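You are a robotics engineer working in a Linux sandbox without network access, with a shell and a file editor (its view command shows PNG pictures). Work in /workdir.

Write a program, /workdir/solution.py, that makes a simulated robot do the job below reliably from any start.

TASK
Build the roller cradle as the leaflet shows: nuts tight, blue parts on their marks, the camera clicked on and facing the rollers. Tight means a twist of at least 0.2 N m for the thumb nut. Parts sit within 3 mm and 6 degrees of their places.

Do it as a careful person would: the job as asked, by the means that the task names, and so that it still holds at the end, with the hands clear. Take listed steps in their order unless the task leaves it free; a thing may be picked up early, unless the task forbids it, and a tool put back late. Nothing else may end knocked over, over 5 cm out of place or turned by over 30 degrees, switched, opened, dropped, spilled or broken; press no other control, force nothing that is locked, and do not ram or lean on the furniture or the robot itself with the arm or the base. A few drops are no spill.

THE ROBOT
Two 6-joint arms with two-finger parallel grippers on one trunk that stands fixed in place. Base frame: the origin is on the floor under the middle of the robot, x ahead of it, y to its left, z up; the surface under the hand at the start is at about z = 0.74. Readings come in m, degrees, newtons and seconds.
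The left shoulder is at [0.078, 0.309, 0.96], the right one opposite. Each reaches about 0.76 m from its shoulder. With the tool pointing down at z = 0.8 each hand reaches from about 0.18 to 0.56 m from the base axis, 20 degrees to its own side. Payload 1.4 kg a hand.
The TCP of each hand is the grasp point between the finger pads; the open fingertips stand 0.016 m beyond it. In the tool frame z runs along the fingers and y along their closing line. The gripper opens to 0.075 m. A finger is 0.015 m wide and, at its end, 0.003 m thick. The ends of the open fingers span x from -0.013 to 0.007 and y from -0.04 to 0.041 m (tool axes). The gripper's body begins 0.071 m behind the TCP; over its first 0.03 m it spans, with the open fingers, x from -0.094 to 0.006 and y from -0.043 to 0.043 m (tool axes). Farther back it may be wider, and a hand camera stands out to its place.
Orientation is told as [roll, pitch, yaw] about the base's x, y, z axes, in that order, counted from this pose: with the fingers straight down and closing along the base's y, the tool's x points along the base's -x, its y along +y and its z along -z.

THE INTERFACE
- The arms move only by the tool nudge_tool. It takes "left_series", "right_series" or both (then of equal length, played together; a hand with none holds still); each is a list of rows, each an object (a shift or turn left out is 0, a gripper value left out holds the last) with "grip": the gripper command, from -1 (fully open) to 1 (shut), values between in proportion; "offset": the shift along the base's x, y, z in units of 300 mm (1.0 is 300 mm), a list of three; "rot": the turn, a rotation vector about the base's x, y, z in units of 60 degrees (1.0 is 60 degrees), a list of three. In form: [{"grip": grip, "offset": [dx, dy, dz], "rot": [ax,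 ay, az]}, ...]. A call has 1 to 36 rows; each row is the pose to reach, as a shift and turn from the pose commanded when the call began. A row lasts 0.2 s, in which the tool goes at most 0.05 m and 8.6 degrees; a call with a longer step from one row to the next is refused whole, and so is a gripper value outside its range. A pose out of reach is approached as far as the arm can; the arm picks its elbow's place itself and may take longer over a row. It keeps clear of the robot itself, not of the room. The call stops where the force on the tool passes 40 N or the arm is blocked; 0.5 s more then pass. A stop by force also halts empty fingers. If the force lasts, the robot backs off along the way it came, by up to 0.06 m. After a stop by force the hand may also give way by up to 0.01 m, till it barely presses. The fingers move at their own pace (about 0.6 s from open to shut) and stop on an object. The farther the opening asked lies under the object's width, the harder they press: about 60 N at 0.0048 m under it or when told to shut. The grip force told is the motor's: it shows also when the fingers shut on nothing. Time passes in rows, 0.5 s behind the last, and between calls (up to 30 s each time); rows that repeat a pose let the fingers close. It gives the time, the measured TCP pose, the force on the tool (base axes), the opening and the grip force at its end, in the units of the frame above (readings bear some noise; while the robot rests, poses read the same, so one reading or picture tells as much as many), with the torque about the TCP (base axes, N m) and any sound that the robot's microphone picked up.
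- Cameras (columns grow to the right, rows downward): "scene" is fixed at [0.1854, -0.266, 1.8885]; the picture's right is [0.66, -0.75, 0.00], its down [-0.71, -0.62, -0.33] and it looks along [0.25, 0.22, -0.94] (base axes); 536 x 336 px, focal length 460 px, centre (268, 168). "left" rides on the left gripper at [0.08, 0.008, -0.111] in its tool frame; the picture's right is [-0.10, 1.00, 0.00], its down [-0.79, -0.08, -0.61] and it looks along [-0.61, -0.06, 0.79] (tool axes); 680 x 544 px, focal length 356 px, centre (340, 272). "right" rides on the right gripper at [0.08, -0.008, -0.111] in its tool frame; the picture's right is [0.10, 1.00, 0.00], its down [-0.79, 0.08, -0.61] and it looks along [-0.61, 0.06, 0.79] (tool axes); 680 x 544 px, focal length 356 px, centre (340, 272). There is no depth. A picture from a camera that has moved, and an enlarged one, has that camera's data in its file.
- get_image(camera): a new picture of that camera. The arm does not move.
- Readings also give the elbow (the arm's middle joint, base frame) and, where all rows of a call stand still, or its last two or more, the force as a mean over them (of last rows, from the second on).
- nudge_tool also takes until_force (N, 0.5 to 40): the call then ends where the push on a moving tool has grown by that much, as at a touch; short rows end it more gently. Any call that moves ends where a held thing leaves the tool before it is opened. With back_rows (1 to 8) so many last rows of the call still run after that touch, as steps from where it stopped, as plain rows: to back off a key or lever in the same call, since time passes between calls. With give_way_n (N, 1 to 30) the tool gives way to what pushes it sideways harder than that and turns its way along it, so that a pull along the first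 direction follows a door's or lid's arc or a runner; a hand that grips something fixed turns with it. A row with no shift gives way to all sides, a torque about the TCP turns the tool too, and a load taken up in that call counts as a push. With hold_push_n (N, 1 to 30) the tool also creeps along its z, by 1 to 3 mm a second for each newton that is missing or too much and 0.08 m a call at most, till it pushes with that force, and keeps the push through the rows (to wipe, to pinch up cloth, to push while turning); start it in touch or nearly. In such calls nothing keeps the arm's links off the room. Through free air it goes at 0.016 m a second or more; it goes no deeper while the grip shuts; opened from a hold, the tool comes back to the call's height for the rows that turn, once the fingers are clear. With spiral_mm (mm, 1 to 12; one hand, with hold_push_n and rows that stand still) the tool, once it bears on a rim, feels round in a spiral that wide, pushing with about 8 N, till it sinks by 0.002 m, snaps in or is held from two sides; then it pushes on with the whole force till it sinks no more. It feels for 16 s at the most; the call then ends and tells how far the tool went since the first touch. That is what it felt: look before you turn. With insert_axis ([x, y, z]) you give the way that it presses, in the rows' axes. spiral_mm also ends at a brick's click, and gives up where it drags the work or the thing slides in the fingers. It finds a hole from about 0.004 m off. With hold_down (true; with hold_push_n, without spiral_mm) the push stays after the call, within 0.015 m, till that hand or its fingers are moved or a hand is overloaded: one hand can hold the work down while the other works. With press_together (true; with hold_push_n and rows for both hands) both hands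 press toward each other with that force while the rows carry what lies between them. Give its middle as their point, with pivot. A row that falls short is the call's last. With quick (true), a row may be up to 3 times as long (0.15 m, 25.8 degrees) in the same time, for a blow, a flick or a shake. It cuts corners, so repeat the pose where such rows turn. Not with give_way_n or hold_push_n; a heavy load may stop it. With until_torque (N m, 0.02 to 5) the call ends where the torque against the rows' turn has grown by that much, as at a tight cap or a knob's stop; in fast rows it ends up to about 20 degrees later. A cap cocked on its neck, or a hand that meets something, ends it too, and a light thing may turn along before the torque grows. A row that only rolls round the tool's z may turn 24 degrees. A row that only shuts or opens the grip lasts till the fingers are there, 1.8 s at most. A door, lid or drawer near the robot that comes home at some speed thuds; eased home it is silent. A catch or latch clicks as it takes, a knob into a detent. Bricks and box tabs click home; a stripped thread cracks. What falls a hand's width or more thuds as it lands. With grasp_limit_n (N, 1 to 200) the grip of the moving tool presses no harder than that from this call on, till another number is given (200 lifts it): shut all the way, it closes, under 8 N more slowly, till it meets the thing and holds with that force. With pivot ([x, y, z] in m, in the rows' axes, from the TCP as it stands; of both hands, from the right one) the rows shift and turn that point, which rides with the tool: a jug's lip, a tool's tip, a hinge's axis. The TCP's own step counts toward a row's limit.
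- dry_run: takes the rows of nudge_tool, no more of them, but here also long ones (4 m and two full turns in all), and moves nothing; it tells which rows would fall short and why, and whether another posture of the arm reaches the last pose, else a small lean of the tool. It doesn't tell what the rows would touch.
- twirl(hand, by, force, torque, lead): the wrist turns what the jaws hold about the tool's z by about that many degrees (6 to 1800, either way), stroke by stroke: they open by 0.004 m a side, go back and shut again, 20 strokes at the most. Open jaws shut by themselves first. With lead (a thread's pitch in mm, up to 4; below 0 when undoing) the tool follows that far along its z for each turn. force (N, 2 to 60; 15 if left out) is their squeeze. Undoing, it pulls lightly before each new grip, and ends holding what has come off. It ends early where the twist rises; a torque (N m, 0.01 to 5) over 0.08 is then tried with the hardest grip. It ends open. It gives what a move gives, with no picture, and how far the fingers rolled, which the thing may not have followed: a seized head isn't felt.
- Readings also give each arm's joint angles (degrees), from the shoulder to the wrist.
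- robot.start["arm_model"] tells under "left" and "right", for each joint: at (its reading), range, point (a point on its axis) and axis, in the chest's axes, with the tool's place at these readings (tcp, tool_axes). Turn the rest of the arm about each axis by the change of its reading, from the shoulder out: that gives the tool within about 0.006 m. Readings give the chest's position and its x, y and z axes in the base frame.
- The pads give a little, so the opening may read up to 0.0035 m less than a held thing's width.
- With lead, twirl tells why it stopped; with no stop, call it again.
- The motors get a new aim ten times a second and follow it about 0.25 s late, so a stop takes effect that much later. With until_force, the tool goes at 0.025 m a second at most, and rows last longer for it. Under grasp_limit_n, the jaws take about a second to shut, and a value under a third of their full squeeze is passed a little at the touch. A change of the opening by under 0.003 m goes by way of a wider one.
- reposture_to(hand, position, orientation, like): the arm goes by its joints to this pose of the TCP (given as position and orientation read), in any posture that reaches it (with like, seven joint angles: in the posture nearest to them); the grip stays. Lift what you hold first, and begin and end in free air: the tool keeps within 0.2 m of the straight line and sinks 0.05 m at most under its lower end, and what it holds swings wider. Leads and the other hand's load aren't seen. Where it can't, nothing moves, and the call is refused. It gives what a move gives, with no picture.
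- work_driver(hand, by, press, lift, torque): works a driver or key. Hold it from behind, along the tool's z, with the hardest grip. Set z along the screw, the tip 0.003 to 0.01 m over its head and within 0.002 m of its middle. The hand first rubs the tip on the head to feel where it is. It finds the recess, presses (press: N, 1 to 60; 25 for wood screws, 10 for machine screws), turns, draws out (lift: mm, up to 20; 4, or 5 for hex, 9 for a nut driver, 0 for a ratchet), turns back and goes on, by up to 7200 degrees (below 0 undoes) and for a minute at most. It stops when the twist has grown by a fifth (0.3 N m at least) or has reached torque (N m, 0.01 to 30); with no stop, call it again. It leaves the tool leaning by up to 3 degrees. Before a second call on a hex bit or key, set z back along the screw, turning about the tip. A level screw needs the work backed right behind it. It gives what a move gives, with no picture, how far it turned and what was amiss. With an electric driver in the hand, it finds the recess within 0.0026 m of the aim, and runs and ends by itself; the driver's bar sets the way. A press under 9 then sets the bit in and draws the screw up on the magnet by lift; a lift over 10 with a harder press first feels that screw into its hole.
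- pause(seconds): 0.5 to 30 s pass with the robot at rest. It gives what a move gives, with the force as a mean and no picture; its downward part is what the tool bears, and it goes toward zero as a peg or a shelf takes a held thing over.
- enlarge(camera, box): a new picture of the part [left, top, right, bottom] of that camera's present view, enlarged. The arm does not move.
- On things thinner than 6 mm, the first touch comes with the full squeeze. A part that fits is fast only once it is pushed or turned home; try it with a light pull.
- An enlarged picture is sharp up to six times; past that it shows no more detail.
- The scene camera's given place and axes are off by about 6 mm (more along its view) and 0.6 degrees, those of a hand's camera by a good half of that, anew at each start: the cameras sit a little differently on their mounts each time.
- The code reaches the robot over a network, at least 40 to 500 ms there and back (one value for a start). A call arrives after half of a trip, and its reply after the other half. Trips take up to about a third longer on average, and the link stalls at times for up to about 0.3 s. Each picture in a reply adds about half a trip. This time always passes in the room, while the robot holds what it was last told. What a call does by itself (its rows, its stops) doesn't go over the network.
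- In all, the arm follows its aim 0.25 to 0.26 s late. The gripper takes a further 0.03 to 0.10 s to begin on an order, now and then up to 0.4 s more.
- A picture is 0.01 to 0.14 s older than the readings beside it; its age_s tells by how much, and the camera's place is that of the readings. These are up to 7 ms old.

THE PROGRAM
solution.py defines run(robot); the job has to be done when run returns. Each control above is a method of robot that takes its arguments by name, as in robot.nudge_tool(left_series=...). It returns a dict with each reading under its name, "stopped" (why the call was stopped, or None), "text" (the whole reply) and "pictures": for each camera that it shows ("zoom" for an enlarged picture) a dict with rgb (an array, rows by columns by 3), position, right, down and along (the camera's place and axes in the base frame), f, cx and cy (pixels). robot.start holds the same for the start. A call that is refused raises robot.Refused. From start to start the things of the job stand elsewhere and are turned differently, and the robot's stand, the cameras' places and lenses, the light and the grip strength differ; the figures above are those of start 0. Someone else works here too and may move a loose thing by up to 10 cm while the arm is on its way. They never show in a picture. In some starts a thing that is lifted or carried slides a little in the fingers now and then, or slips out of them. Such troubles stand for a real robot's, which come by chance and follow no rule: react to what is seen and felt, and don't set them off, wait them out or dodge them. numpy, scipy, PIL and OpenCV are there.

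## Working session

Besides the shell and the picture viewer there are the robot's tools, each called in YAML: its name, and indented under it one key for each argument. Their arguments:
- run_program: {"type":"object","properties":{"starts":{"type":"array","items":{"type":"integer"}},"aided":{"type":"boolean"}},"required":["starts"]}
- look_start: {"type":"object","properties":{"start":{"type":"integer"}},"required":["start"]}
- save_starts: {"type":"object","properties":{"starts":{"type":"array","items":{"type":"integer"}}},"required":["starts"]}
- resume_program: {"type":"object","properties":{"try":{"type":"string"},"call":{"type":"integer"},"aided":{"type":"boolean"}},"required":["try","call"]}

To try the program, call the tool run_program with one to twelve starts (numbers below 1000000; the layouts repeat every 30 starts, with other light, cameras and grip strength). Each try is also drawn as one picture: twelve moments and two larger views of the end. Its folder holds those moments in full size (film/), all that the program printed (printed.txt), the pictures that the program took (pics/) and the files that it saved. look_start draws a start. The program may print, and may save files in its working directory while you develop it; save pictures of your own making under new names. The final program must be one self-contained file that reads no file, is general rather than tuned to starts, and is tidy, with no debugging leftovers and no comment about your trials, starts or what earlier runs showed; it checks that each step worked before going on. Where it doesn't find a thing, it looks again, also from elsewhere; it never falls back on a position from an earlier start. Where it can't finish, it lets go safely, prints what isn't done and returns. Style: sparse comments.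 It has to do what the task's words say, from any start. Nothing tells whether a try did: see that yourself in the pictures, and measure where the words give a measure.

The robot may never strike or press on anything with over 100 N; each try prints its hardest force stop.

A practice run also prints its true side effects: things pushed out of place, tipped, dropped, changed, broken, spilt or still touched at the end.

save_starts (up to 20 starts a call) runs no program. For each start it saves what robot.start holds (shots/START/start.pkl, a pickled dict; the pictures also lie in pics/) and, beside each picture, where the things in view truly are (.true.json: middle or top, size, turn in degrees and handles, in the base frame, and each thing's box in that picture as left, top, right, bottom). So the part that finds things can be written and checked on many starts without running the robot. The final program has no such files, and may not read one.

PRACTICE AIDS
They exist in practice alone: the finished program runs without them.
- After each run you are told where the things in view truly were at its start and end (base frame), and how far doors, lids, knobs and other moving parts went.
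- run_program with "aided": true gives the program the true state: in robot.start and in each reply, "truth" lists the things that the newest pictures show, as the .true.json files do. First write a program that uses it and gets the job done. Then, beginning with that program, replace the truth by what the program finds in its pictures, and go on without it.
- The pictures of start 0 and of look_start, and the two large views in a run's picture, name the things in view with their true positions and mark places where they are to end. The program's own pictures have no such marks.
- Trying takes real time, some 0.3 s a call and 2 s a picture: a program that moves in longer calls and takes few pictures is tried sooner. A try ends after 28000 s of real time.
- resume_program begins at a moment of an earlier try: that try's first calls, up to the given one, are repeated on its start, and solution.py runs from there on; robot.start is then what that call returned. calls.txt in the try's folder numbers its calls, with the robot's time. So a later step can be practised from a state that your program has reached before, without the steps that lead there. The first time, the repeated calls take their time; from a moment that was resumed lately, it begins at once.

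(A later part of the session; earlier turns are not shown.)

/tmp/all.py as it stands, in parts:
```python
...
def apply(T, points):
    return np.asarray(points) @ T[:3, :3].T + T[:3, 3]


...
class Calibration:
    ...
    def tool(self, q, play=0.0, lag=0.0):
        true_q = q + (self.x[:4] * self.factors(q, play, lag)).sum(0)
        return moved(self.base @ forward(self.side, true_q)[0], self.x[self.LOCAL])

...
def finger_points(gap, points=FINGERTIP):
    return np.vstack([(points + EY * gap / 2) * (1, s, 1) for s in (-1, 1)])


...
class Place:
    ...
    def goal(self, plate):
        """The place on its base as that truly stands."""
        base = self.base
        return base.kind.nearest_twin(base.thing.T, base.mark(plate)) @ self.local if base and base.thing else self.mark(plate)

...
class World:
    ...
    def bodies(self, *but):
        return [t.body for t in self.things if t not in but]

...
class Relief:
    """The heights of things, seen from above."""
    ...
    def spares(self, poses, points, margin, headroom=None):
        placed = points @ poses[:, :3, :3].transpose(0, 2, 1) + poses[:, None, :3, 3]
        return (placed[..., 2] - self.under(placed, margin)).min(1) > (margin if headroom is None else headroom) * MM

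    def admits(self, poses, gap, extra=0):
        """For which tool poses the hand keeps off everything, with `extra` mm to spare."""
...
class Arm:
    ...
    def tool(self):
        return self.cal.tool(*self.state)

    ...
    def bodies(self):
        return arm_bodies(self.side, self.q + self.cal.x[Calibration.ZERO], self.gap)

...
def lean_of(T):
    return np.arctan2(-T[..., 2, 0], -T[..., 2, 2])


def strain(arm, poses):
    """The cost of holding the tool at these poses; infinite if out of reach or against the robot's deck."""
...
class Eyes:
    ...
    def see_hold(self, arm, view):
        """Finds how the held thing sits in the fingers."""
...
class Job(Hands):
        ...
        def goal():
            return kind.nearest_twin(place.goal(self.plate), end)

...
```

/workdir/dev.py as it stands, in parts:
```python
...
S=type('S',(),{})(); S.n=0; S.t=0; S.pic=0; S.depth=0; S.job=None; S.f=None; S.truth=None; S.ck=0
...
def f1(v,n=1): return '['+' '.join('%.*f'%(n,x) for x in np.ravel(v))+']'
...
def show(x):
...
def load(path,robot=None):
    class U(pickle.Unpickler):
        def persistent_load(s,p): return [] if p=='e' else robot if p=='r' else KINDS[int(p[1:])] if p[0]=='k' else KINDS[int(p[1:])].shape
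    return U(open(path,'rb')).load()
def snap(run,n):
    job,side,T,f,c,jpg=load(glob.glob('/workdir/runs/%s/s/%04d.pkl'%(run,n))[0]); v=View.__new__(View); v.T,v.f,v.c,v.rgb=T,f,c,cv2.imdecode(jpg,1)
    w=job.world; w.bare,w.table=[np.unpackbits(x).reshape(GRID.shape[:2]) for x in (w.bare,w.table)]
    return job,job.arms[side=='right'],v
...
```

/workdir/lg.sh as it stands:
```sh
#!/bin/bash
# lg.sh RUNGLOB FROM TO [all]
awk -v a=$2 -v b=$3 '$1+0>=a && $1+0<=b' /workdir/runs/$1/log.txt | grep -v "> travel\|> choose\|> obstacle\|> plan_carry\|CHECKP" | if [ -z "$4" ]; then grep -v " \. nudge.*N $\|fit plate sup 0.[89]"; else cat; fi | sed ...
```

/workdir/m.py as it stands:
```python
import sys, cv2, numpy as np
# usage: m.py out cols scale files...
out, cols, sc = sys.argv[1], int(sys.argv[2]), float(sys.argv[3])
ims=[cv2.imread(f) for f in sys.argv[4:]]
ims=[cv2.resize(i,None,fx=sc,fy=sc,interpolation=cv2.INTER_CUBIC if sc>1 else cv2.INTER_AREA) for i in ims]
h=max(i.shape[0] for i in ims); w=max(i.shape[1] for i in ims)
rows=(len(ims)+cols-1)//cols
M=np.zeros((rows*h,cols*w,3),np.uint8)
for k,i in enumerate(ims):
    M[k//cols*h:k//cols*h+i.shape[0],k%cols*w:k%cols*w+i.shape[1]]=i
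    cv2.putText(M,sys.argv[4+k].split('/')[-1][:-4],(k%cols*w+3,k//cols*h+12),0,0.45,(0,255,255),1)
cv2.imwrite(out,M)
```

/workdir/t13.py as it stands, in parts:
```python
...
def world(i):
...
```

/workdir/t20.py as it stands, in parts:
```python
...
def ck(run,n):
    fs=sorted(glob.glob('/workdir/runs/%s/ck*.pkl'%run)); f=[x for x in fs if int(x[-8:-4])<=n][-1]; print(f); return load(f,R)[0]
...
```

```bash
cd /workdir && W=150 ./lg.sh 027_start165 880 960 | grep -v "fit saddle\|fit stop\|fit post\|fit camera\|fit rack\|settle" | head -70; echo; W=150 ./lg.sh 027_start167 400 425 | head -40; grep -n "thud" runs/027_start167/log.txt | cut -c1-200
```

```text
 880 1641.8 > let_go right 0.031
 883 1645.4 > accept right <roller [536 -4 801]> <at roller [0 23]>
 884 1645.4 fit roller sup 0.90 seen 80 d [0.5 -1.2 0.2 0.2 -3.0 -0.3] x2 1
 884 1645.4 BUILT <at roller [0 23]> [1.0 0.0 0.9 0.0 0.2 -0.3]
 884 1645.4 > advance <at roller [0 -23]>
 884 1645.4 < choose <roller [556 -428 771]> 
 884 1645.4 < plan_carry <carry right 1.9 w15 o31 lean 21 to [488 -3 802]> 
 884 1645.4 > pick <roller [556 -428 771]> <carry right 1.9 w15 o31 lean 21 to [488 -3 802]>
 886 1650.1 fit roller sup 0.83 seen 52 d [-0.3 -0.3 0.7 -0.1 -0.0 0.3] x2 1
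 886 1650.1 fit roller sup 0.84 seen 69 d [-2.6 0.1 0.8 0.0 0.0 -0.3] x2 2
 891 1655.0 fit roller sup 0.83 seen 71 d [0.1 0.2 0.1 -0.0 -0.0 -0.3] x2 0
 895 1659.0 fit roller sup 0.85 seen 76 d [0.9 0.2 -0.1 0.4 1.2 -0.5] x2 1
 895 1659.0 > seat right <at roller [0 -23]>
 895 1659.0 TROUBLE the roller sits badly in the fingers
 895 1659.0 PRINT Trying again: the roller sits badly in the fingers.
 895 1659.0 > recover
 896 1661.2 > set_down right
 898 1666.3 fit roller sup 0.94 seen 51 d [-0.2 1.7 -1.5 0.9 0.3 0.4] x2 2
 899 1668.1 > press right
 900 1669.7 < press -7.11e-05 
 900 1669.7 > let_go right 0.031
 904 1673.3 fit roller sup 0.90 seen 58 d [0.1 -3.9 -1.1 0.0 -0.1 0.6] x2 4
 904 1673.3 > inspect
 904 1673.3 > hunt
 904 1673.3 > scan_at 0.26
 906 1676.5 > scan_at 0.26
 908 1683.3 . repos l 0 [97.2 525.3 1029.2] F [-0 0 0] Tz 0.01 gap 35.4 0N 
 910 1688.4 fit roller sup 0.83 seen 32 d [0.4 -0.6 0.0 0.0 -0.0 2.2] x2 0
 910 1688.4 > advance <at roller [0 -23]>
 910 1688.4 < choose <roller [506 -433 771]> 
 910 1688.4 < plan_carry <carry right 1.9 w15 o31 lean 6 to [488 -4 801]> 
 910 1688.4 > pick <roller [506 -433 771]> <carry right 1.9 w15 o31 lean 6 to [488 -4 801]>
 912 1695.8 . repos r 0 [95.5 -523.4 1029.8] F [0 0 0] Tz -0.01 gap 74.6 0N 
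 914 1700.1 fit roller sup 0.88 seen 63 d [-0.1 0.1 0.9 -0.3 -0.0 -0.1] x2 1
 914 1700.1 fit roller sup 0.92 seen 84 d [-1.4 0.8 0.4 -0.3 -0.0 -1.5] x2 1
 917 1702.9 fit roller sup 0.91 seen 93 d [0.6 -0.1 -0.7 -0.2 0.0 -0.1] x2 1
 921 1706.9 fit roller sup 0.89 seen 76 d [-0.2 0.0 0.7 -0.0 -0.7 -0.4] x2 0
 921 1706.9 > seat right <at roller [0 -23]>
 921 1706.9 TROUBLE the roller sits badly in the fingers
 921 1706.9 PRINT Trying again: the roller sits badly in the fingers.
 921 1706.9 > recover
 922 1709.1 > set_down right
 924 1714.3 fit roller sup 0.94 seen 56 d [-0.3 1.6 -1.4 0.6 0.3 0.6] x2 2
 925 1716.3 > press right
 926 1717.9 < press 4.99e-05 
 926 1717.9 > let_go right 0.031
 930 1721.5 fit roller sup 0.87 seen 74 d [-0.3 -6.0 -1.5 0.1 0.1 -0.0] x2 8
 930 1721.5 > inspect
 930 1721.5 > hunt
 930 1721.5 > scan_at 0.26
 932 1729.0 . repos l 0 [95.7 523.0 1030.4] F [0 1 1] Tz -0.01 gap 75.0 0N 
 934 1734.1 fit roller sup 0.82 seen 39 d [-0.3 0.5 -0.3 0.0 -0.1 -1.6] x2 0
 934 1734.1 > scan_at 0.26
 936 1736.6 fit board sup 0.74 seen 101 d [-3.7 1.9 0.5 0.2 -0.0 0.2] x2 2
 936 1736.6 fit roller sup 0.89 seen 45 d [-0.2 -0.1 -0.3 -0.0 -0.1 -0.2] x2 0
 936 1736.6 fit roller sup 0.85 seen 42 d [-0.0 0.0 -0.2 0.0 -0.1 0.7] x2 0
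 936 1736.6 > advance <at roller [0 -23]>
 936 1736.6 < choose <roller [367 -5 758]> 
 936 1736.6 < plan_carry <carry left 1.8 w15 o31 lean 10 to [488 -4 801]> 
 936 1736.6 > pick <roller [367 -5 758]> <carry left 1.8 w15 o31 lean 10 to [488 -4 801]>
 938 1741.2 fit roller sup 0.89 seen 69 d [0.1 -0.4 -1.1 -0.0 0.3 -1.2] x2 3
 941 1744.2 fit roller sup 0.87 seen 102 d [0.2 -0.3 -1.1 -0.0 0.6 0.3] x2 4
 947 1750.6 fit roller sup 0.87 seen 85 d [-0.4 0.4 0.3 1.7 -0.3 -1.0] x2 2
 947 1750.6 > seat left <at roller [0 -23]>
 948 1755.0 > insert left <at roller [0 -23]> 0
 948 1755.0 > align left 0.0264
 949 1755.0 fit roller sup 0.88 seen 83 d [-0.6 0.3 0.4 0.5 1.0 1.0] x2 1
 953 1758.5 fit roller sup 0.87 seen 86 d [0.0 -0.0 -0.1 -0.1 0.1 0.1] x2 0
 959 1765.8 > let_go left 0.025

 400 732.2 fit nut sup 0.77 seen 62 d [-0.1 0.0 0.2 0.1 -0.1 -0.2] x2 0
 401 733.5 settle 1 [1.8 -0.5 3.4 0.2 -0.7 0.2] -> [0.3 -1.3 -0.8 -0.0 -0.1 0.2] 
 402 734.6 > stroke right
 403 739.3 . nudge r 36 [486.2 -157.5 813.8] F [2 2 1] Tz -0.05 gap 25.3 13N STOP stopped in row 12 (right hand): the torque grew by the amount asked;
 404 740.1 . repos r 0 [485.9 -157.1 813.7] F [0 0 1] Tz 0.03 gap 25.3 13N 
 404 740.1 < stroke stopped in row 12 (right hand): the torque grew by the amount asked; the commanded pose is now the measured one 
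 405 741.2 > stroke right
 407 743.4 fit nut sup 0.80 seen 61 d [-0.1 0.1 0.0 0.1 0.0 -0.3] x2 0
 409 745.8 settle 2 [2.8 0.8 3.7 0.3 -0.6 0.3] -> [0.5 -0.8 0.6 -0.0 0.0 -0.2] 
 409 745.8 > tighten right 4.014
 411 748.2 > twist right
 411 748.2 < twist 0.9045 
 411 748.2 < tighten True 
 411 748.2 > let_go right 0.039
 414 752.0 < screw right 
 414 752.0 > accept right <thumb nut [484 -152 782]> <at thumb nut [108 36]>
 415 752.0 fit nut sup 0.81 seen 55 d [-0.2 0.1 0.0 0.0 -0.2 0.9] x2 0
 415 752.0 BUILT <at thumb nut [108 36]> [-0.1 -0.1 0.0 0.2 0.1 0.0]
 415 752.0 > advance <at thumb nut [-108 -36]>
 415 752.0 < choose <thumb nut [379 412 766]> 
 415 752.0 < plan_carry <carry left 0.0 w26 o42 lean 15 to [412 64 756]> 
 415 752.0 > pick <thumb nut [379 412 766]> <carry left 0.0 w26 o42 lean 15 to [412 64 756]>
 417 762.8 . repos l 0 [96.8 522.9 1030.1] F [0 1 0] Tz 0.01 gap 39.4 0N 
 418 766.1 . nudge l 13 [380.0 404.5 832.2] F [-2 -0 0] Tz 0.02 gap 42.6 0N heard: thud
 419 766.1 fit nut sup 0.00 seen 57 d [0.7 0.0 0.0 -0.0 0.0 -0.0] x2 0
 419 766.1 TROUBLE the thumb nut is not where it was
 419 766.1 PRINT Trying again: the thumb nut is not where it was.
 419 766.1 > recover
 420 768.4 > inspect
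 420 768.4 > hunt
 420 768.4 > scan_at 0.26
 422 772.4 fit board sup 0.81 seen 84 d [5.1 0.3 0.4 -0.2 -0.0 0.2] x2 3
 422 772.4 fit saddle sup 0.97 seen 104 d [-0.9 -0.6 0.1 -0.4 0.4 0.0] x2 2
 422 772.4 > advance <at thumb nut [-108 -36]>
 422 772.4 < choose <thumb nut [591 273 766]> 
 422 772.4 < plan_carry <carry left 0.1 w26 o42 lean 20 to [412 64 756]> 
 422 772.4 > pick <thumb nut [591 273 766]> <carry left 0.1 w26 o42 lean 20 to [412 64 756]>
 424 778.3 fit nut sup 0.87 seen 62 d [0.8 -1.6 0.5 0.0 -0.0 -5.8] x2 2
814: 418  766.1    . nudge l 13 [380.0 404.5 832.2] F [-2 -0 0] Tz 0.02 gap 42.6 0N  heard: thud
```

```bash
cd /workdir && cat t20.py; cat > t30.py <<'E'
from t20 import *
for run,n in (('027_start165',895),('027_start165',921),('027_start165',975),('027_start165',1038),('027_start150',1083),('027_start152',849),('027_start164',821)):
    job,arm,v=snap(run,n); S.job=job
    h0=arm.hold.copy(); job.see_hold(arm,v)
    place=[p for p in job.places if not p.thing][0]
    relief=Relief(job.world.bodies(arm.held)); goal=place.goal(job.plate); kind=ROLLER
    print(run,n,show(place),'hold0',f1(apply(h0,kind.shape.centre)*1e3),'hold',f1(apply(arm.hold,kind.shape.centre)*1e3),'axis',f1(arm.hold[:3,0],3))
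    for h in (h0,arm.hold):
        poses=goal@kind.twins@inv(h); ok=(np.abs(poses[:,2,1])<.26)&(np.abs(lean_of(poses)-8*DEG)<66*DEG); poses=poses[ok]
        own,c=kind.relief(goal); w=arm.width
        o=np.argsort(lean_of(poses)+10*(poses[:,1,1]>0)); poses=poses[o]
        print('  lean ',f1(lean_of(poses)/DEG,0))
        for nme,r in (('strain',np.isfinite(strain(arm,poses))),('admits',relief.admits(poses,w+7*MM,0)),('closed',relief.spares(poses,finger_points(w),1,1.5)),('own',own.spares(c@poses,finger_points(w+7*MM),1))):
            print('   ',nme,''.join('#' if x else '.' for x in r),end='')
        print()
E
mkdir -p /tmp/w && cd /tmp/w && PYTHONPATH=/workdir python3 /workdir/t30.py; cd /workdir; grep -A12 "def roller_shape\|def saddle_shape" src/d_parts.py
```

```text
from dev import *
class R: Refused=KeyError
def ck(run,n):
    fs=sorted(glob.glob('/workdir/runs/%s/ck*.pkl'%run)); f=[x for x in fs if int(x[-8:-4])<=n][-1]; print(f); return load(f,R)[0]
if __name__=='__main__':
    job=ck('024_start147',932); w=job.world
    t=w.all(RAIL)[0]; p=job.steps[2][0]; rel=Relief(w.bodies(t))
    print(show(t),job.plate.T[:3,3],heading(job.plate.T[:,0])/DEG)
    print(source_stance(job.arms,t,rel).costs.min(1), target_stance(job.arms,p,p.goal(job.plate),rel).costs.min(1))
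    for o in w.things:
        if o is not t:
            r=Relief(w.bodies(t,o)); print(show(o),'%.2f'%o.score,source_stance(job.arms,t,r).costs.min(1), target_stance(job.arms,p,p.goal(job.plate),r).costs.min(1))
def saddle_shape():
    solids = foot(12.5, 27.0) + [box((-12.5, 12.5), (-35, 35), (27.0, 29.4), BLUE)]
    for a in (-1, 1):
        xs = a * 8.5, a * 12.5
        solids.append(box(xs, (-35, 35), (29.4, 45.7), BLUE))
        for lo, hi in ((-35, -26.6), (-19.6, 19.6), (26.6, 35)):
            outline = [(lo, 45.7), (hi, 45.7), (lo, 51.8), (hi, 51.8), (lo + 1.3, 53.8), (hi - 1.3, 53.8)]
            solids.append(prism(xs, outline, BLUE))
    return Shape(solids)


def stop_shape():
    return Shape(foot(11.9, 26.3) + [soft_box((-11.85, 1.8), (-17.85, 17.85), (24, 100), 1.75, BLUE),
--
def roller_shape():
    return Shape([lathe((0, 0, 0), 0, [(-7.5, 16.4), (-6.2, 18), (6.2, 18), (7.5, 16.4)], RED, 32),
                  lathe((0, 0, 0), 0, [(-15.4, 2.7), (15.4, 2.7)], METAL, 12)],
                 [(circle((s * 7.5, 0, 0), 0, 10.7), s * EX) for s in (-1, 1)], step=2)


def rack_shape():
    return Shape([box((-30, 30), (-95.5, 95.5), (0, 7.5), BLACK)]
                 + [box((s * 8.5, s * 12.5), (-94, 94), (7.5, 35.3), BLACK) for s in (-1, 1)], step=4)


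def board_shape():
    pegs = [lathe((a * 30, b * 30, 0), 2, [(12, 3.4), (23, 3.4)], PALE, 12) for a, b in SIGNS]Traceback (most recent call last):
  File "/workdir/t30.py", line 1, in <module>
    from t20 import *
  File "/workdir/t20.py", line 1, in <module>
    from dev import *
  File "/workdir/dev.py", line 4, in <module>
    import lib
  File "/workdir/lib.py", line 3, in <module>
    exec(compile(open(_f).read(), _f, 'exec'), globals())
    ~~~~^^^^^^^^^^^^^^^^^^^^^^^^^^^^^^^^^^^^^^^^^^^^^^^^^
  File "/workdir/src/a_geo.py", line 7, in <module>
    import cv2
ModuleNotFoundError: No module named 'cv2'
```

```bash
cd /workdir/runs/027_start167 && ls pics | grep -E "^(0?4[12][0-9]|0?5[0-9])_.*png" | tr '\n' ' '; python3 ../../m.py ../../v/a.png 3 0.9 pics/419_left.png pics/422_left.png pics/000_scene.png; cd ../..;  W=170 ./lg.sh 027_start167 48 62 | head -40;  W=170 ./lg.sh 027_start161 85 160 | grep -v "fit " | head -70
```

```text
051_left.png 053_left.png 056_left.png 410_zoom.png 427_zoom.png  49 98.4 fit roller sup 0.93 seen 21 d [-0.0 0.1 -0.0 -0.0 -0.0 0.3] x2 0
 49 98.4 fit roller sup 0.91 seen 27 d [-0.6 0.4 0.3 -0.0 -0.0 0.1] x2 0
 49 98.4 fit rail sup 0.82 seen 191 d [-0.1 3.1 -2.1 0.6 -1.2 0.1] x2 17
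 49 98.4 fit bracket sup 0.86 seen 79 d [0.0 -0.0 -0.3 -0.1 -0.0 0.1] x2 0
 49 98.4 fit bracket sup 0.95 seen 100 d [-0.1 -0.1 -0.5 -0.1 -0.2 -0.0] x2 1
 49 98.4 > scan_at
 51 101.2 fit post sup 0.92 seen 61 d [-0.3 1.0 0.0 0.0 0.1 0.1] x2 0
 51 101.2 fit camera sup 0.97 seen 47 d [-0.3 0.3 0.1 -0.0 -0.1 -0.0] x2 0
 51 101.2 fit bracket sup 0.87 seen 58 d [-0.1 0.4 -0.1 -0.1 -0.1 -0.1] x2 0
 51 101.2 fit bracket sup 0.80 seen 65 d [0.5 0.8 -0.4 0.2 0.1 0.0] x2 1
 51 101.2 > scan_at
 53 104.9 fit roller sup 0.87 seen 27 d [1.8 -0.8 -0.3 0.1 0.0 -0.3] x2 0
 53 104.9 fit roller sup 0.90 seen 34 d [1.4 -0.8 0.6 -0.0 -0.1 0.5] x2 0
 53 104.9 fit roller sup 0.89 seen 40 d [0.5 -0.6 1.0 -0.1 -0.1 0.3] x2 1
 53 104.9 < search cpu 4
 53 104.9 < survey cpu 14
 53 104.9 world <plate [448 -44 754]>93/0 <leaflet [646 -113 869]>91/7 <board [508 327 752]>95/3 <rack [566 -434 757]>100/7 <roller [642 -421 770]>100/3 <roller [592 -430
 53 104.9 > advance <at bracket [-95 30]>
 53 104.9 < choose <bracket [256 78 760]> 
 53 104.9 < obstacle <thumb nut [474 48 778]> 
 53 104.9 TROUBLE no grasp reaches the thumb nut
 53 104.9 PRINT Trying again: no grasp reaches the thumb nut.
 53 104.9 > recover
 53 104.9 > inspect
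 53 104.9 > hunt
 53 104.9 > scan_at 0.26
 55 114.5 . repos l 0 [97.3 524.0 1028.1] F [-0 0 0] Tz -0.01 gap 74.9 0N 
 57 120.3 fit rail sup 0.85 seen 169 d [-0.6 -3.2 -1.0 0.1 -0.0 -0.1] x2 3
 57 120.3 fit nut sup 0.82 seen 43 d [0.1 -0.6 -0.4 0.0 -0.1 1.0] x2 1
 57 120.3 < scan_at cpu 8
 57 120.3 < hunt cpu 8
 57 120.3 < recover cpu 8
 57 120.3 world <plate [448 -44 754]>93/0 <leaflet [646 -113 869]>91/7 <board [508 327 752]>95/3 <rack [566 -434 757]>100/7 <roller [642 -421 770]>100/3 <roller [592 -430
 57 120.3 > advance <at bracket [-95 30]>
 57 120.3 < choose <bracket [256 78 760]> 
 57 120.3 < obstacle <thumb nut [474 48 778]> 
 57 120.3 < plan_carry <carry left 0.0 w26 o42 lean 15 to [380 415 740]> cpu 3
 57 120.3 > pick <thumb nut [474 48 778]> <carry left 0.0 w26 o42 lean 15 to [380 415 740]>
 59 134.9 fit nut sup 0.87 seen 58 d [-0.1 0.3 -0.7 0.1 -0.0 -0.2] x2 1
 59 134.9 fit nut sup 0.82 seen 54 d [-1.1 -1.6 -0.3 -0.1 0.1 -0.8] x2 1
 85 170.4 BUILT <at bracket [-95 30]> [0.0 0.7 0.0 0.4 -0.0 0.3]
 85 170.4 > advance <at bracket [95 30]>
 85 170.4 < choose <bracket [501 -447 760]> 
 85 170.4 < obstacle <thumb nut [564 -94 787]> 
 85 170.4 < plan_carry <carry right 1.1 w26 o42 lean 36 to [380 -410 740]> cpu 9
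 85 170.4 > pick <thumb nut [564 -94 787]> <carry right 1.1 w26 o42 lean 36 to [380 -410 740]>
 87 187.5 . repos r 0 [95.8 -524.3 1030.1] F [1 -1 1] Tz -0.01 gap 75.0 0N 
 91 196.2 settle 1 [2.5 -1.5 -3.7 0.1 -0.1 -0.2] -> [0.8 -1.1 -1.4 -0.0 0.1 -0.1] 
 93 198.1 TROUBLE the thumb nut is not where it was
 93 198.1 PRINT Trying again: the thumb nut is not where it was.
 93 198.1 > recover
 94 200.5 > inspect
 94 200.5 > hunt
 94 200.5 > scan_at 0.26
 96 202.8 < scan_at cpu 4
 96 202.8 > scan_at 0.26
 98 208.7 < scan_at cpu 18
 98 208.7 < hunt cpu 22
 98 208.7 < recover cpu 22
 98 208.7 > advance <at bracket [95 30]>
 98 208.7 < choose <bracket [501 -447 760]> 
 98 208.7 < obstacle <thumb nut [562 -100 787]> 
 98 208.7 < plan_carry <carry right 0.6 w26 o42 lean 33 to [380 -410 740]> cpu 9
 98 208.7 > pick <thumb nut [562 -100 787]> <carry right 0.6 w26 o42 lean 33 to [380 -410 740]>
 105 244.8 settle 4 [0.2 2.5 3.7 0.1 -0.7 0.3] -> [-0.6 1.1 1.5 0.0 -0.1 0.1] 
 107 246.4 TROUBLE the thumb nut is not where it was
 107 246.4 PRINT Trying again: the thumb nut is not where it was.
 107 246.4 > recover
 108 248.7 > inspect
 108 248.7 > hunt
 108 248.7 > scan_at 0.26
 110 251.1 < scan_at cpu 4
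 110 251.1 > scan_at 0.26
 112 257.1 < scan_at cpu 19
 112 257.1 < hunt cpu 23
 112 257.1 < recover cpu 23
 112 257.1 > advance <at bracket [95 30]>
 112 257.1 < choose <bracket [501 -447 760]> 
 112 257.1 < obstacle <thumb nut [566 -98 788]> 
 112 257.1 < plan_carry <carry right 1.7 w26 o42 lean 38 to [380 -410 740]> cpu 9
 112 257.1 > pick <thumb nut [566 -98 788]> <carry right 1.7 w26 o42 lean 38 to [380 -410 740]>
 116 290.0 settle 1 [-0.5 -2.3 -6.2 -0.2 0.3 -0.3] -> [0.4 -0.8 -0.8 0.1 -0.2 -0.1] 
 118 291.9 TROUBLE the thumb nut is not where it was
 118 291.9 PRINT Trying again: the thumb nut is not where it was.
 118 291.9 > recover
 119 294.1 > inspect
 119 294.1 > hunt
 119 294.1 > scan_at 0.26
 121 296.6 < scan_at cpu 4
 121 296.6 > scan_at 0.26
 123 302.5 < scan_at cpu 17
 123 302.5 < hunt cpu 21
 123 302.5 < recover cpu 21
 123 302.5 > advance <at bracket [95 30]>
 123 302.5 < choose <bracket [501 -447 760]> 
 123 302.5 < obstacle <thumb nut [567 -98 788]> 
 123 302.5 < plan_carry <carry right 1.0 w26 o42 lean 39 to [380 -410 740]> cpu 9
 123 302.5 > pick <thumb nut [567 -98 788]> <carry right 1.0 w26 o42 lean 39 to [380 -410 740]>
 128 335.1 settle 2 [-0.7 1.5 -3.8 -0.1 -0.0 0.2] -> [-0.0 0.4 -0.4 -0.2 0.1 -0.0] 
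 130 336.9 TROUBLE the thumb nut is not where it was
 130 336.9 PRINT Trying again: the thumb nut is not where it was.
 130 336.9 > recover
 131 339.4 > inspect
 131 339.4 > hunt
 131 339.4 > scan_at 0.26
 133 341.6 < scan_at cpu 4
 133 341.6 > scan_at 0.26
 135 347.6 < scan_at cpu 20
 135 347.6 < hunt cpu 23
 135 347.6 < recover cpu 23[ WARN:0@0.008] global loadsave.cpp:275 findDecoder imread_('pics/419_left.png'): can't open/read file: check file path/integrity
[ WARN:0@0.008] global loadsave.cpp:275 findDecoder imread_('pics/422_left.png'): can't open/read file: check file path/integrity
Traceback (most recent call last):
  File "/workdir/runs/027_start167/../../m.py", line 5, in <module>
    ims=[cv2.resize(i,None,fx=sc,fy=sc,interpolation=cv2.INTER_CUBIC if sc>1 else cv2.INTER_AREA) for i in ims]
         ~~~~~~~~~~^^^^^^^^^^^^^^^^^^^^^^^^^^^^^^^^^^^^^^^^^^^^^^^^^^^^^^^^^^^^^^^^^^^^^^^^^^^^^^
cv2.error: OpenCV(4.12.0) /io/opencv/modules/imgproc/src/resize.cpp:4208: error: (-215:Assertion failed) !ssize.empty() in function 'resize'
```

View /workdir/v/a.png

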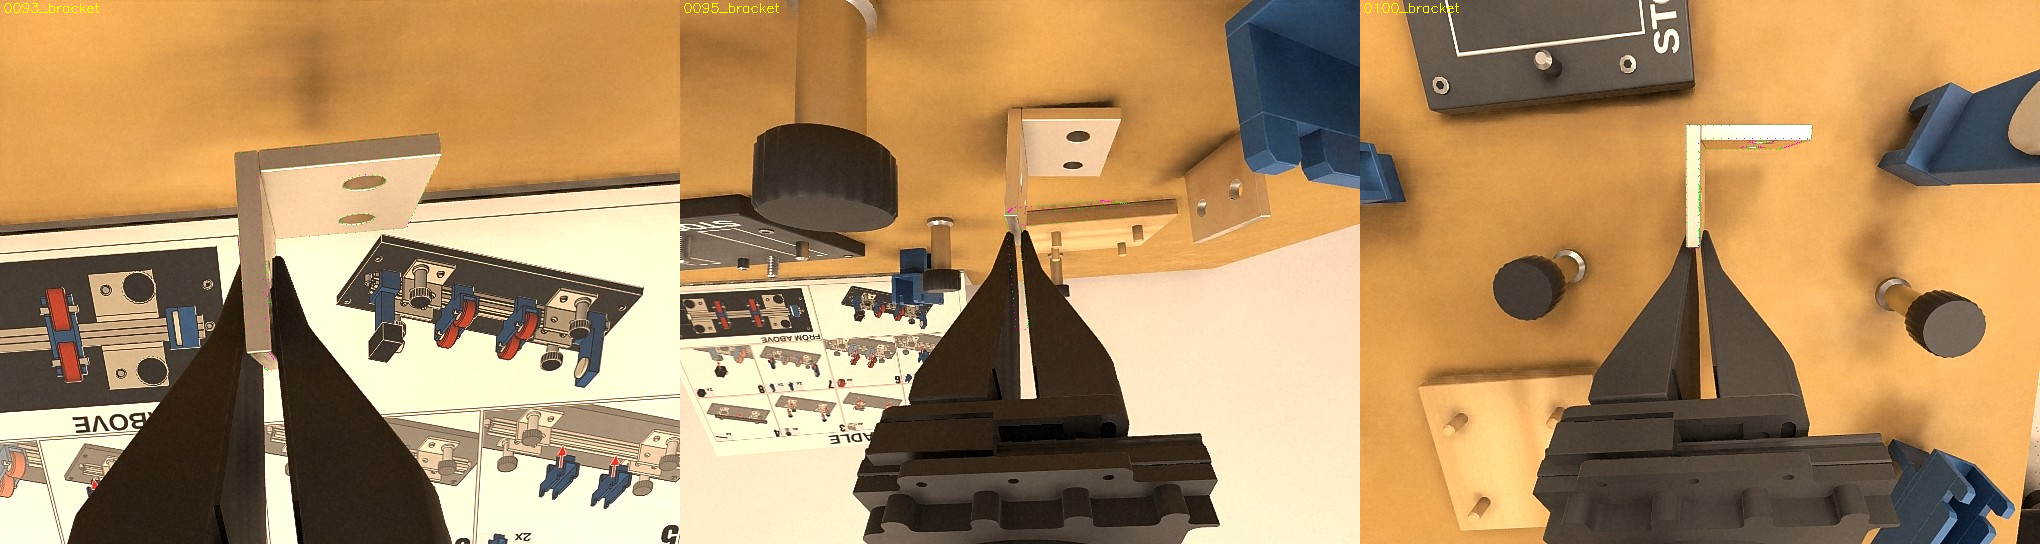

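```bash
cd /tmp/w && python3 /workdir/t30.py; cd /workdir/runs; ls 027_start161/o | grep -E "^00(89|93)|^01(00|07|5[0-9]|6[0-9])_nut" | tr '\n' ' '; python3 ../m.py ../v/a.png 3 0.9 027_start167/o/0419_nut.jpg 027_start167/o/0422_board.jpg 027_start161/o/0089_nut.jpg 027_start161/o/0093_nut.jpg 027_start161/o/0100_nut.jpg 027_start161/o/0107_nut.jpg; cd ..; grep " world " runs/027_start167/log.txt | head -1 | tr '>' '\n' | grep -A1 nut | tr '\n' ' '; grep " world " runs/027_start161/log.txt | head -1 | tr '>' '\n' | grep -A1 nut | tr '\n' ' '
```

```text
027_start165 895 <at roller [0 -23]> hold0 [4.0 0.0 23.4] hold [3.2 0.1 23.8] axis [-0.011 1.000 -0.006]
  lean  [-54 -39 -24 -9 6 21 36 51 66 -55 -40 -25 -10 5 20 35 50 65]
    strain ..............####    admits ....#........#....    closed ....#........#....    own ##################
  lean  [-53 -38 -23 -8 7 22 37 52 67 -54 -39 -24 -9 6 21 36 51 66]
    strain ..............####    admits ...##.......##....    closed ...##.......##....    own ##################
027_start165 921 <at roller [0 -23]> hold0 [3.1 0.0 23.9] hold [3.2 0.0 23.2] axis [0.006 -1.000 -0.002]
  lean  [-55 -40 -25 -10 5 20 35 50 65 -55 -40 -25 -10 5 20 35 50 65]
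    strain ..............####    admits ...###......###...    closed ...###......###...    own ##################
  lean  [-56 -41 -26 -11 4 19 34 49 64 -56 -41 -26 -11 4 19 34 49 64]
    strain ..............####    admits ....#........#....    closed ....#........#....    own ##################
027_start165 975 <at roller [0 23]> hold0 [4.1 0.0 23.4] hold [4.2 -0.0 23.3] axis [0.002 1.000 0.009]
  lean  [-55 -40 -25 -10 5 20 35 50 65 -55 -40 -25 -10 5 20 35 50 65]
    strain ..............####    admits ....#........#....    closed ....#........#....    own ##################
  lean  [-54 -39 -24 -9 6 21 36 51 66 -54 -39 -24 -9 6 21 36 51 66]
    strain ..............####    admits ....#........#....    closed ....#........#....    own ##################
027_start165 1038 <at roller [0 -23]> hold0 [5.6 0.0 22.5] hold [5.4 0.2 22.4] axis [-0.024 -1.000 -0.018]
  lean  [-45 -30 -15 0 15 30 45 60 -45 -30 -15 -0 15 30 45 60]
    strain ............####    admits ...##......##...    closed ...##......##...    own ################
  lean  [-46 -31 -16 -1 14 29 44 59 -46 -31 -16 -1 14 29 44 59 74]
    strain ............#####    admits ....#............    closed ....#............    own #################
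027_start150 1083 <at roller [0 -23]> hold0 [5.6 0.0 22.3] hold [5.8 0.3 22.0] axis [0.012 -1.000 0.005]
  lean  [-45 -30 -15 0 15 30 45 60 -45 -30 -15 -0 15 30 45 60]
    strain ............####    admits ...##......##...    closed ...##......##...    own ################
  lean  [-45 -30 -15 0 15 30 45 60 -45 -30 -15 -0 15 30 45 60]
    strain ............####    admits ....#.......#...    closed ....#.......#...    own ################
027_start152 849 <at roller [0 -23]> hold0 [2.8 0.0 23.8] hold [3.0 -0.1 24.1] axis [-0.002 1.000 0.007]
  lean  [-55 -40 -25 -10 5 20 35 50 65 -56 -41 -26 -11 4 19 34 49 64]
    strain ..............####    admits ....#........#....    closed ....#........#....    own ##################
  lean  [-54 -39 -24 -9 6 21 36 51 66 -55 -40 -25 -10 5 20 35 50 65]
    strain ..............####    admits ...###......###...    closed ...###......###...    own ##################
027_start164 821 <at roller [0 23]> hold0 [3.0 0.0 23.8] hold [3.1 -0.2 24.0] axis [-0.003 1.000 0.008]
  lean  [-55 -40 -25 -10 5 20 35 50 65 -55 -40 -25 -10 5 20 35 50 65]
    strain ..............####    admits ....#........#....    closed ....#........#....    own ##################
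  lean  [-55 -40 -25 -10 5 20 35 50 65 -55 -40 -25 -10 5 20 35 50 65]
    strain ..............####    admits ...###......##....    closed ...###......###...    own ##################
0089_nut.jpg 0089_plate.jpg 0093_nut.jpg 0093_plate.jpg 0100_nut.jpg 0107_nut.jpg 0152_nut.jpg 0159_nut.jpg 0163_nut.jpg 0169_nut.jpg 97/3 <thumb nut [591 273 766] 84/3 <thumb nut [380 186 766] 91/3 <bracket [528 458 760] -- 95/3 <thumb nut [474 48 778] 83/3 <thumb nut [474 49 778] 83/3 lack [] 96/3 <thumb nut [544 379 778] 88/3 <thumb nut [404 338 766] 89/3 <thumb nut [399 392 766] 90/3 <bracket [397 237 760] -- 84/3 <thumb nut [564 -94 787] 75/3 lack [] 
```

View /workdir/v/a.png

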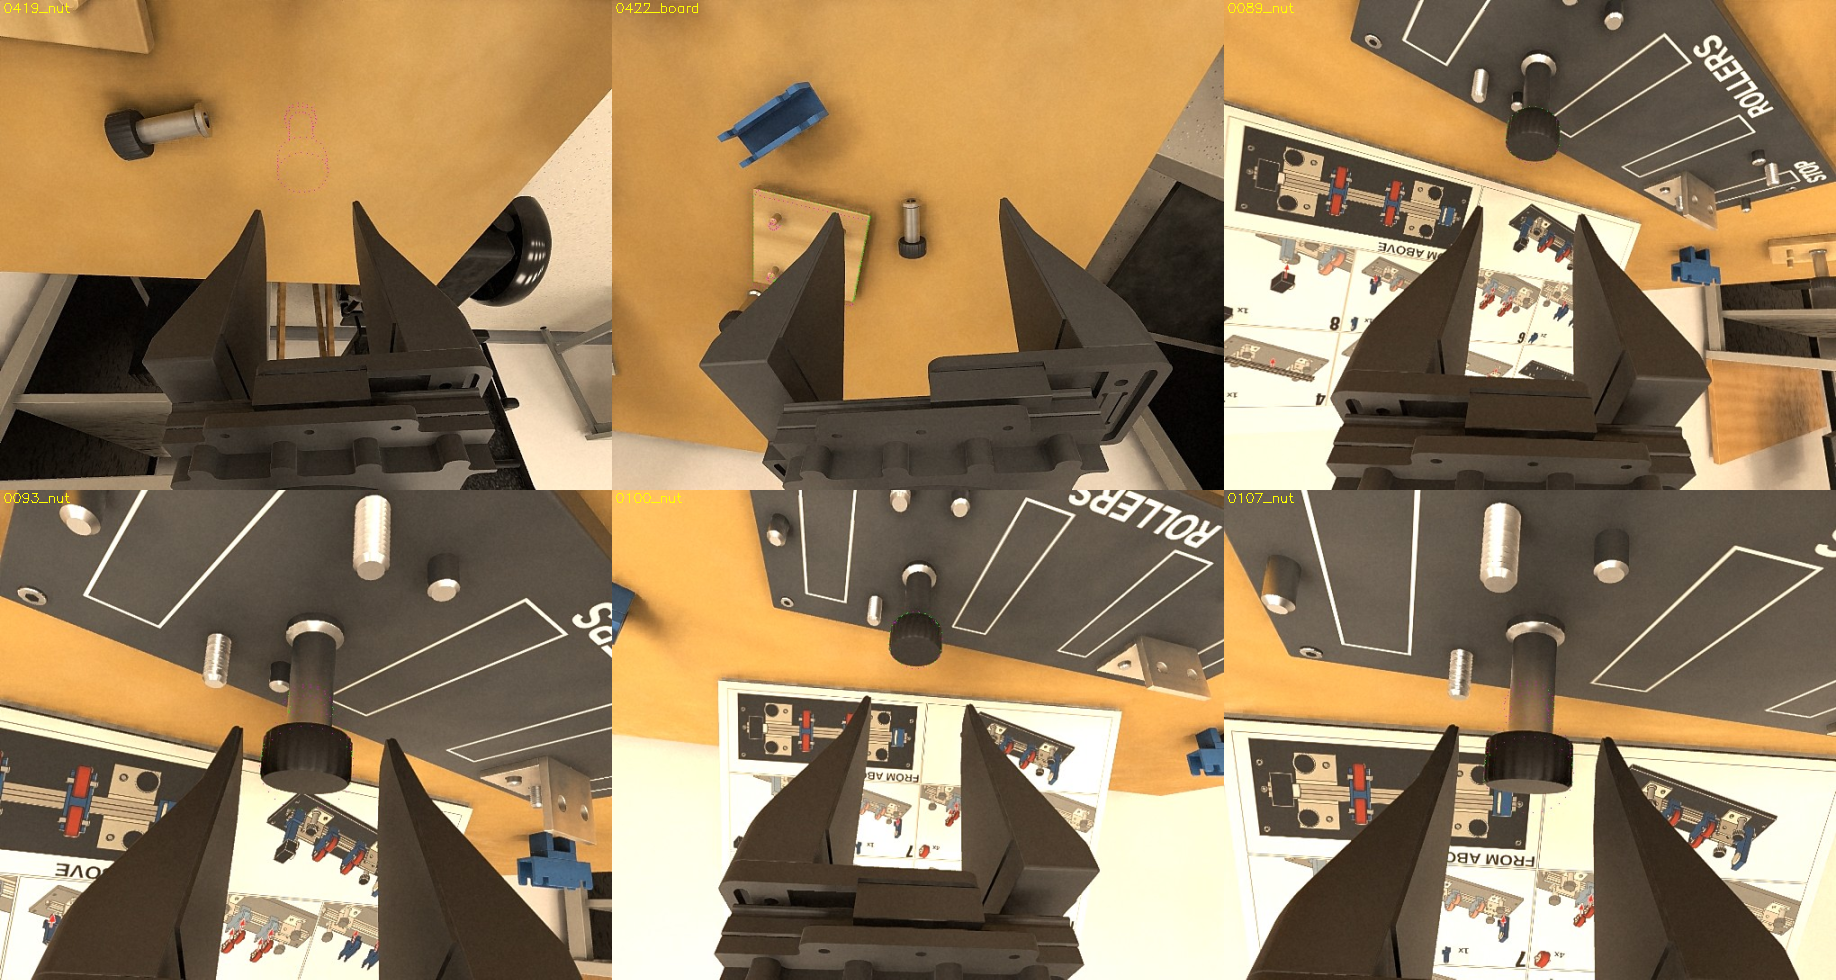

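```bash
cd /workdir && cat > t31.py <<'E'
from t20 import *
def sends(run):
    out=[]
    with open(glob.glob('/workdir/runs/%s/sends.pkl'%run)[0],'rb') as f:
        while True:
            try: out.append(pickle.load(f))
            except EOFError: return out
if __name__=='__main__':
  for run,n in (('027_start167',418),('027_start154',524),('027_start164',389),('027_start150',125),('027_start168',128),('027_start161',216)):
    job=ck(run,n); s=[x for x in sends(run) if x[0]==n][0]; arm=job.arms[s[1]=='right']
    print(' '.join(f1(apply(arm.cal.tool(q),EZ*.016)*1e3,0) for q in s[6][-9:]),'end',f1(apply(arm.cal.tool(s[7]),EZ*.016)*1e3,0))
E
cd /tmp/w; python3 /workdir/t31.py; cd /workdir;  for a in "167 415 470" "154 520 560" "164 386 420" "150 120 150" "168 124 150" "161 212 240"; do set -- $a; echo $1; ./lg.sh 027_start$1 $2 $3 | grep "> pick" ; done; grep "> pick <thumb" runs/027_start167/log.txt | cut -c1-120; cd runs;  python3 ../m.py ../v/a.png 3 0.8 027_start154/o/0525_nut.jpg 027_start164/o/0390_nut.jpg 027_start150/o/0126_bracket.jpg 027_start168/o/0129_bracket.jpg 027_start161/o/0217_bracket.jpg
```

```text
/workdir/runs/027_start167/ck0415.pkl
[232 517 929] [266 503 907] [298 485 883] [328 463 860] [353 438 836] [370 418 818] [375 412 812] [375 412 812] [379 413 818] end [378 414 819]
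/workdir/runs/027_start154/ck0520.pkl
[321 -409 874] [331 -384 861] [337 -358 849] [341 -332 837] [341 -305 824] [340 -285 815] [339 -278 812] [339 -278 812] [343 -280 818] end [341 -281 815]
/workdir/runs/027_start164/ck0386.pkl
[425 -205 865] [421 -163 854] [412 -122 844] [398 -82 833] [379 -43 822] [361 -15 814] [355 -6 811] [355 -6 811] [358 -3 818] end [358 -5 818]
/workdir/runs/027_start150/ck0122.pkl
[410 -252 874] [412 -214 860] [410 -175 846] [403 -137 832] [391 -99 818] [379 -71 808] [374 -62 804] [374 -62 804] [371 -65 806] end [373 -64 809]
/workdir/runs/027_start168/ck0082.pkl
[520 -265 784] [519 -264 792] [519 -264 800] [519 -264 808] [519 -264 816] [519 -264 824] [519 -264 824] [515 -265 816] end [514 -265 812]
/workdir/runs/027_start161/ck0213.pkl
[318 418 896] [341 389 877] [360 358 858] [375 325 839] [386 291 820] [391 266 806] [392 257 801] [392 257 801] [396 256 807] end [392 256 805]
167
 415 752.0 > pick <thumb nut [379 412 766]> <carry left 0.0 w26 o42 lean 15 to [412 64 756]>
 422 772.4 > pick <thumb nut [591 273 766]> <carry left 0.1 w26 o42 lean 20 to [412 64 756]>
154
 520 939.3 > pick <thumb nut [343 -280 766]> <carry right 0.0 w26 o42 lean 14 to [413 -164 756]>
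 528 962.0 > pick <thumb nut [323 -228 752]> <carry right 5.6 w26 o42 lean 35 to [308 -463 740]>
 545 998.7 > pick <thumb nut [308 -462 765]> <carry right 0.0 w26 o42 lean 15 to [413 -164 756]>
164
 386 761.5 > pick <thumb nut [357 -4 765]> <carry right 2.7 w26 o42 lean 25 to [536 -200 756]>
 393 783.7 > pick <thumb nut [385 164 766]> <carry right 2.7 w26 o42 lean 25 to [536 -200 756]>
150
 122 189.6 > pick <bracket [355 -73 759]> <carry right 0.3 w4 o20 lean 20 to [583 -198 752]>
 129 209.7 > pick <bracket [411 -57 759]> <carry right 0.6 w4 o20 lean 15 to [583 -198 752]>
168
 134 195.3 > pick <bracket [528 342 760]> <carry left 2.0 w4 o20 lean 35 to [469 -74 752]>
161
 213 531.0 > pick <bracket [397 237 760]> <carry left 0.8 w50 o66 lean 20 to [516 82 752]>
 220 550.0 > pick <bracket [403 140 760]> <carry left 1.6 w4 o20 lean 25 to [516 82 752]>
  57  120.3  > pick <thumb nut [474 48 778]> <carry left 0.0 w26 o42 lean 15 to [380 415 740]>
 227  355.2  > pick <thumb nut [380 186 766]> <carry left 0.3 w26 o42 lean 10 to [484 64 756]>
 322  546.5  > pick <thumb nut [442 -68 778]> <carry right 0.3 w26 o42 lean 5 to [484 -152 756]>
 415  752.0  > pick <thumb nut [379 412 766]> <carry left 0.0 w26 o42 lean 15 to [412 64 756]>
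 422  772.4  > pick <thumb nut [591 273 766]> <carry left 0.1 w26 o42 lean 20 to [412 64 756]>
 511  957.3  > pick <thumb nut [457 419 752]> <carry left 0.6 w26 o42 lean 15 to [374 390 749]>
 530  991.2  > pick <thumb nut [379 414 752]> <carry left 3.8 w26 o42 lean -32 to [380 -295 740]>
 551 1033.2  > pick <thumb nut [378 -291 766]> <carry right 0.0 w26 o42 lean 15 to [411 -152 756]>
```

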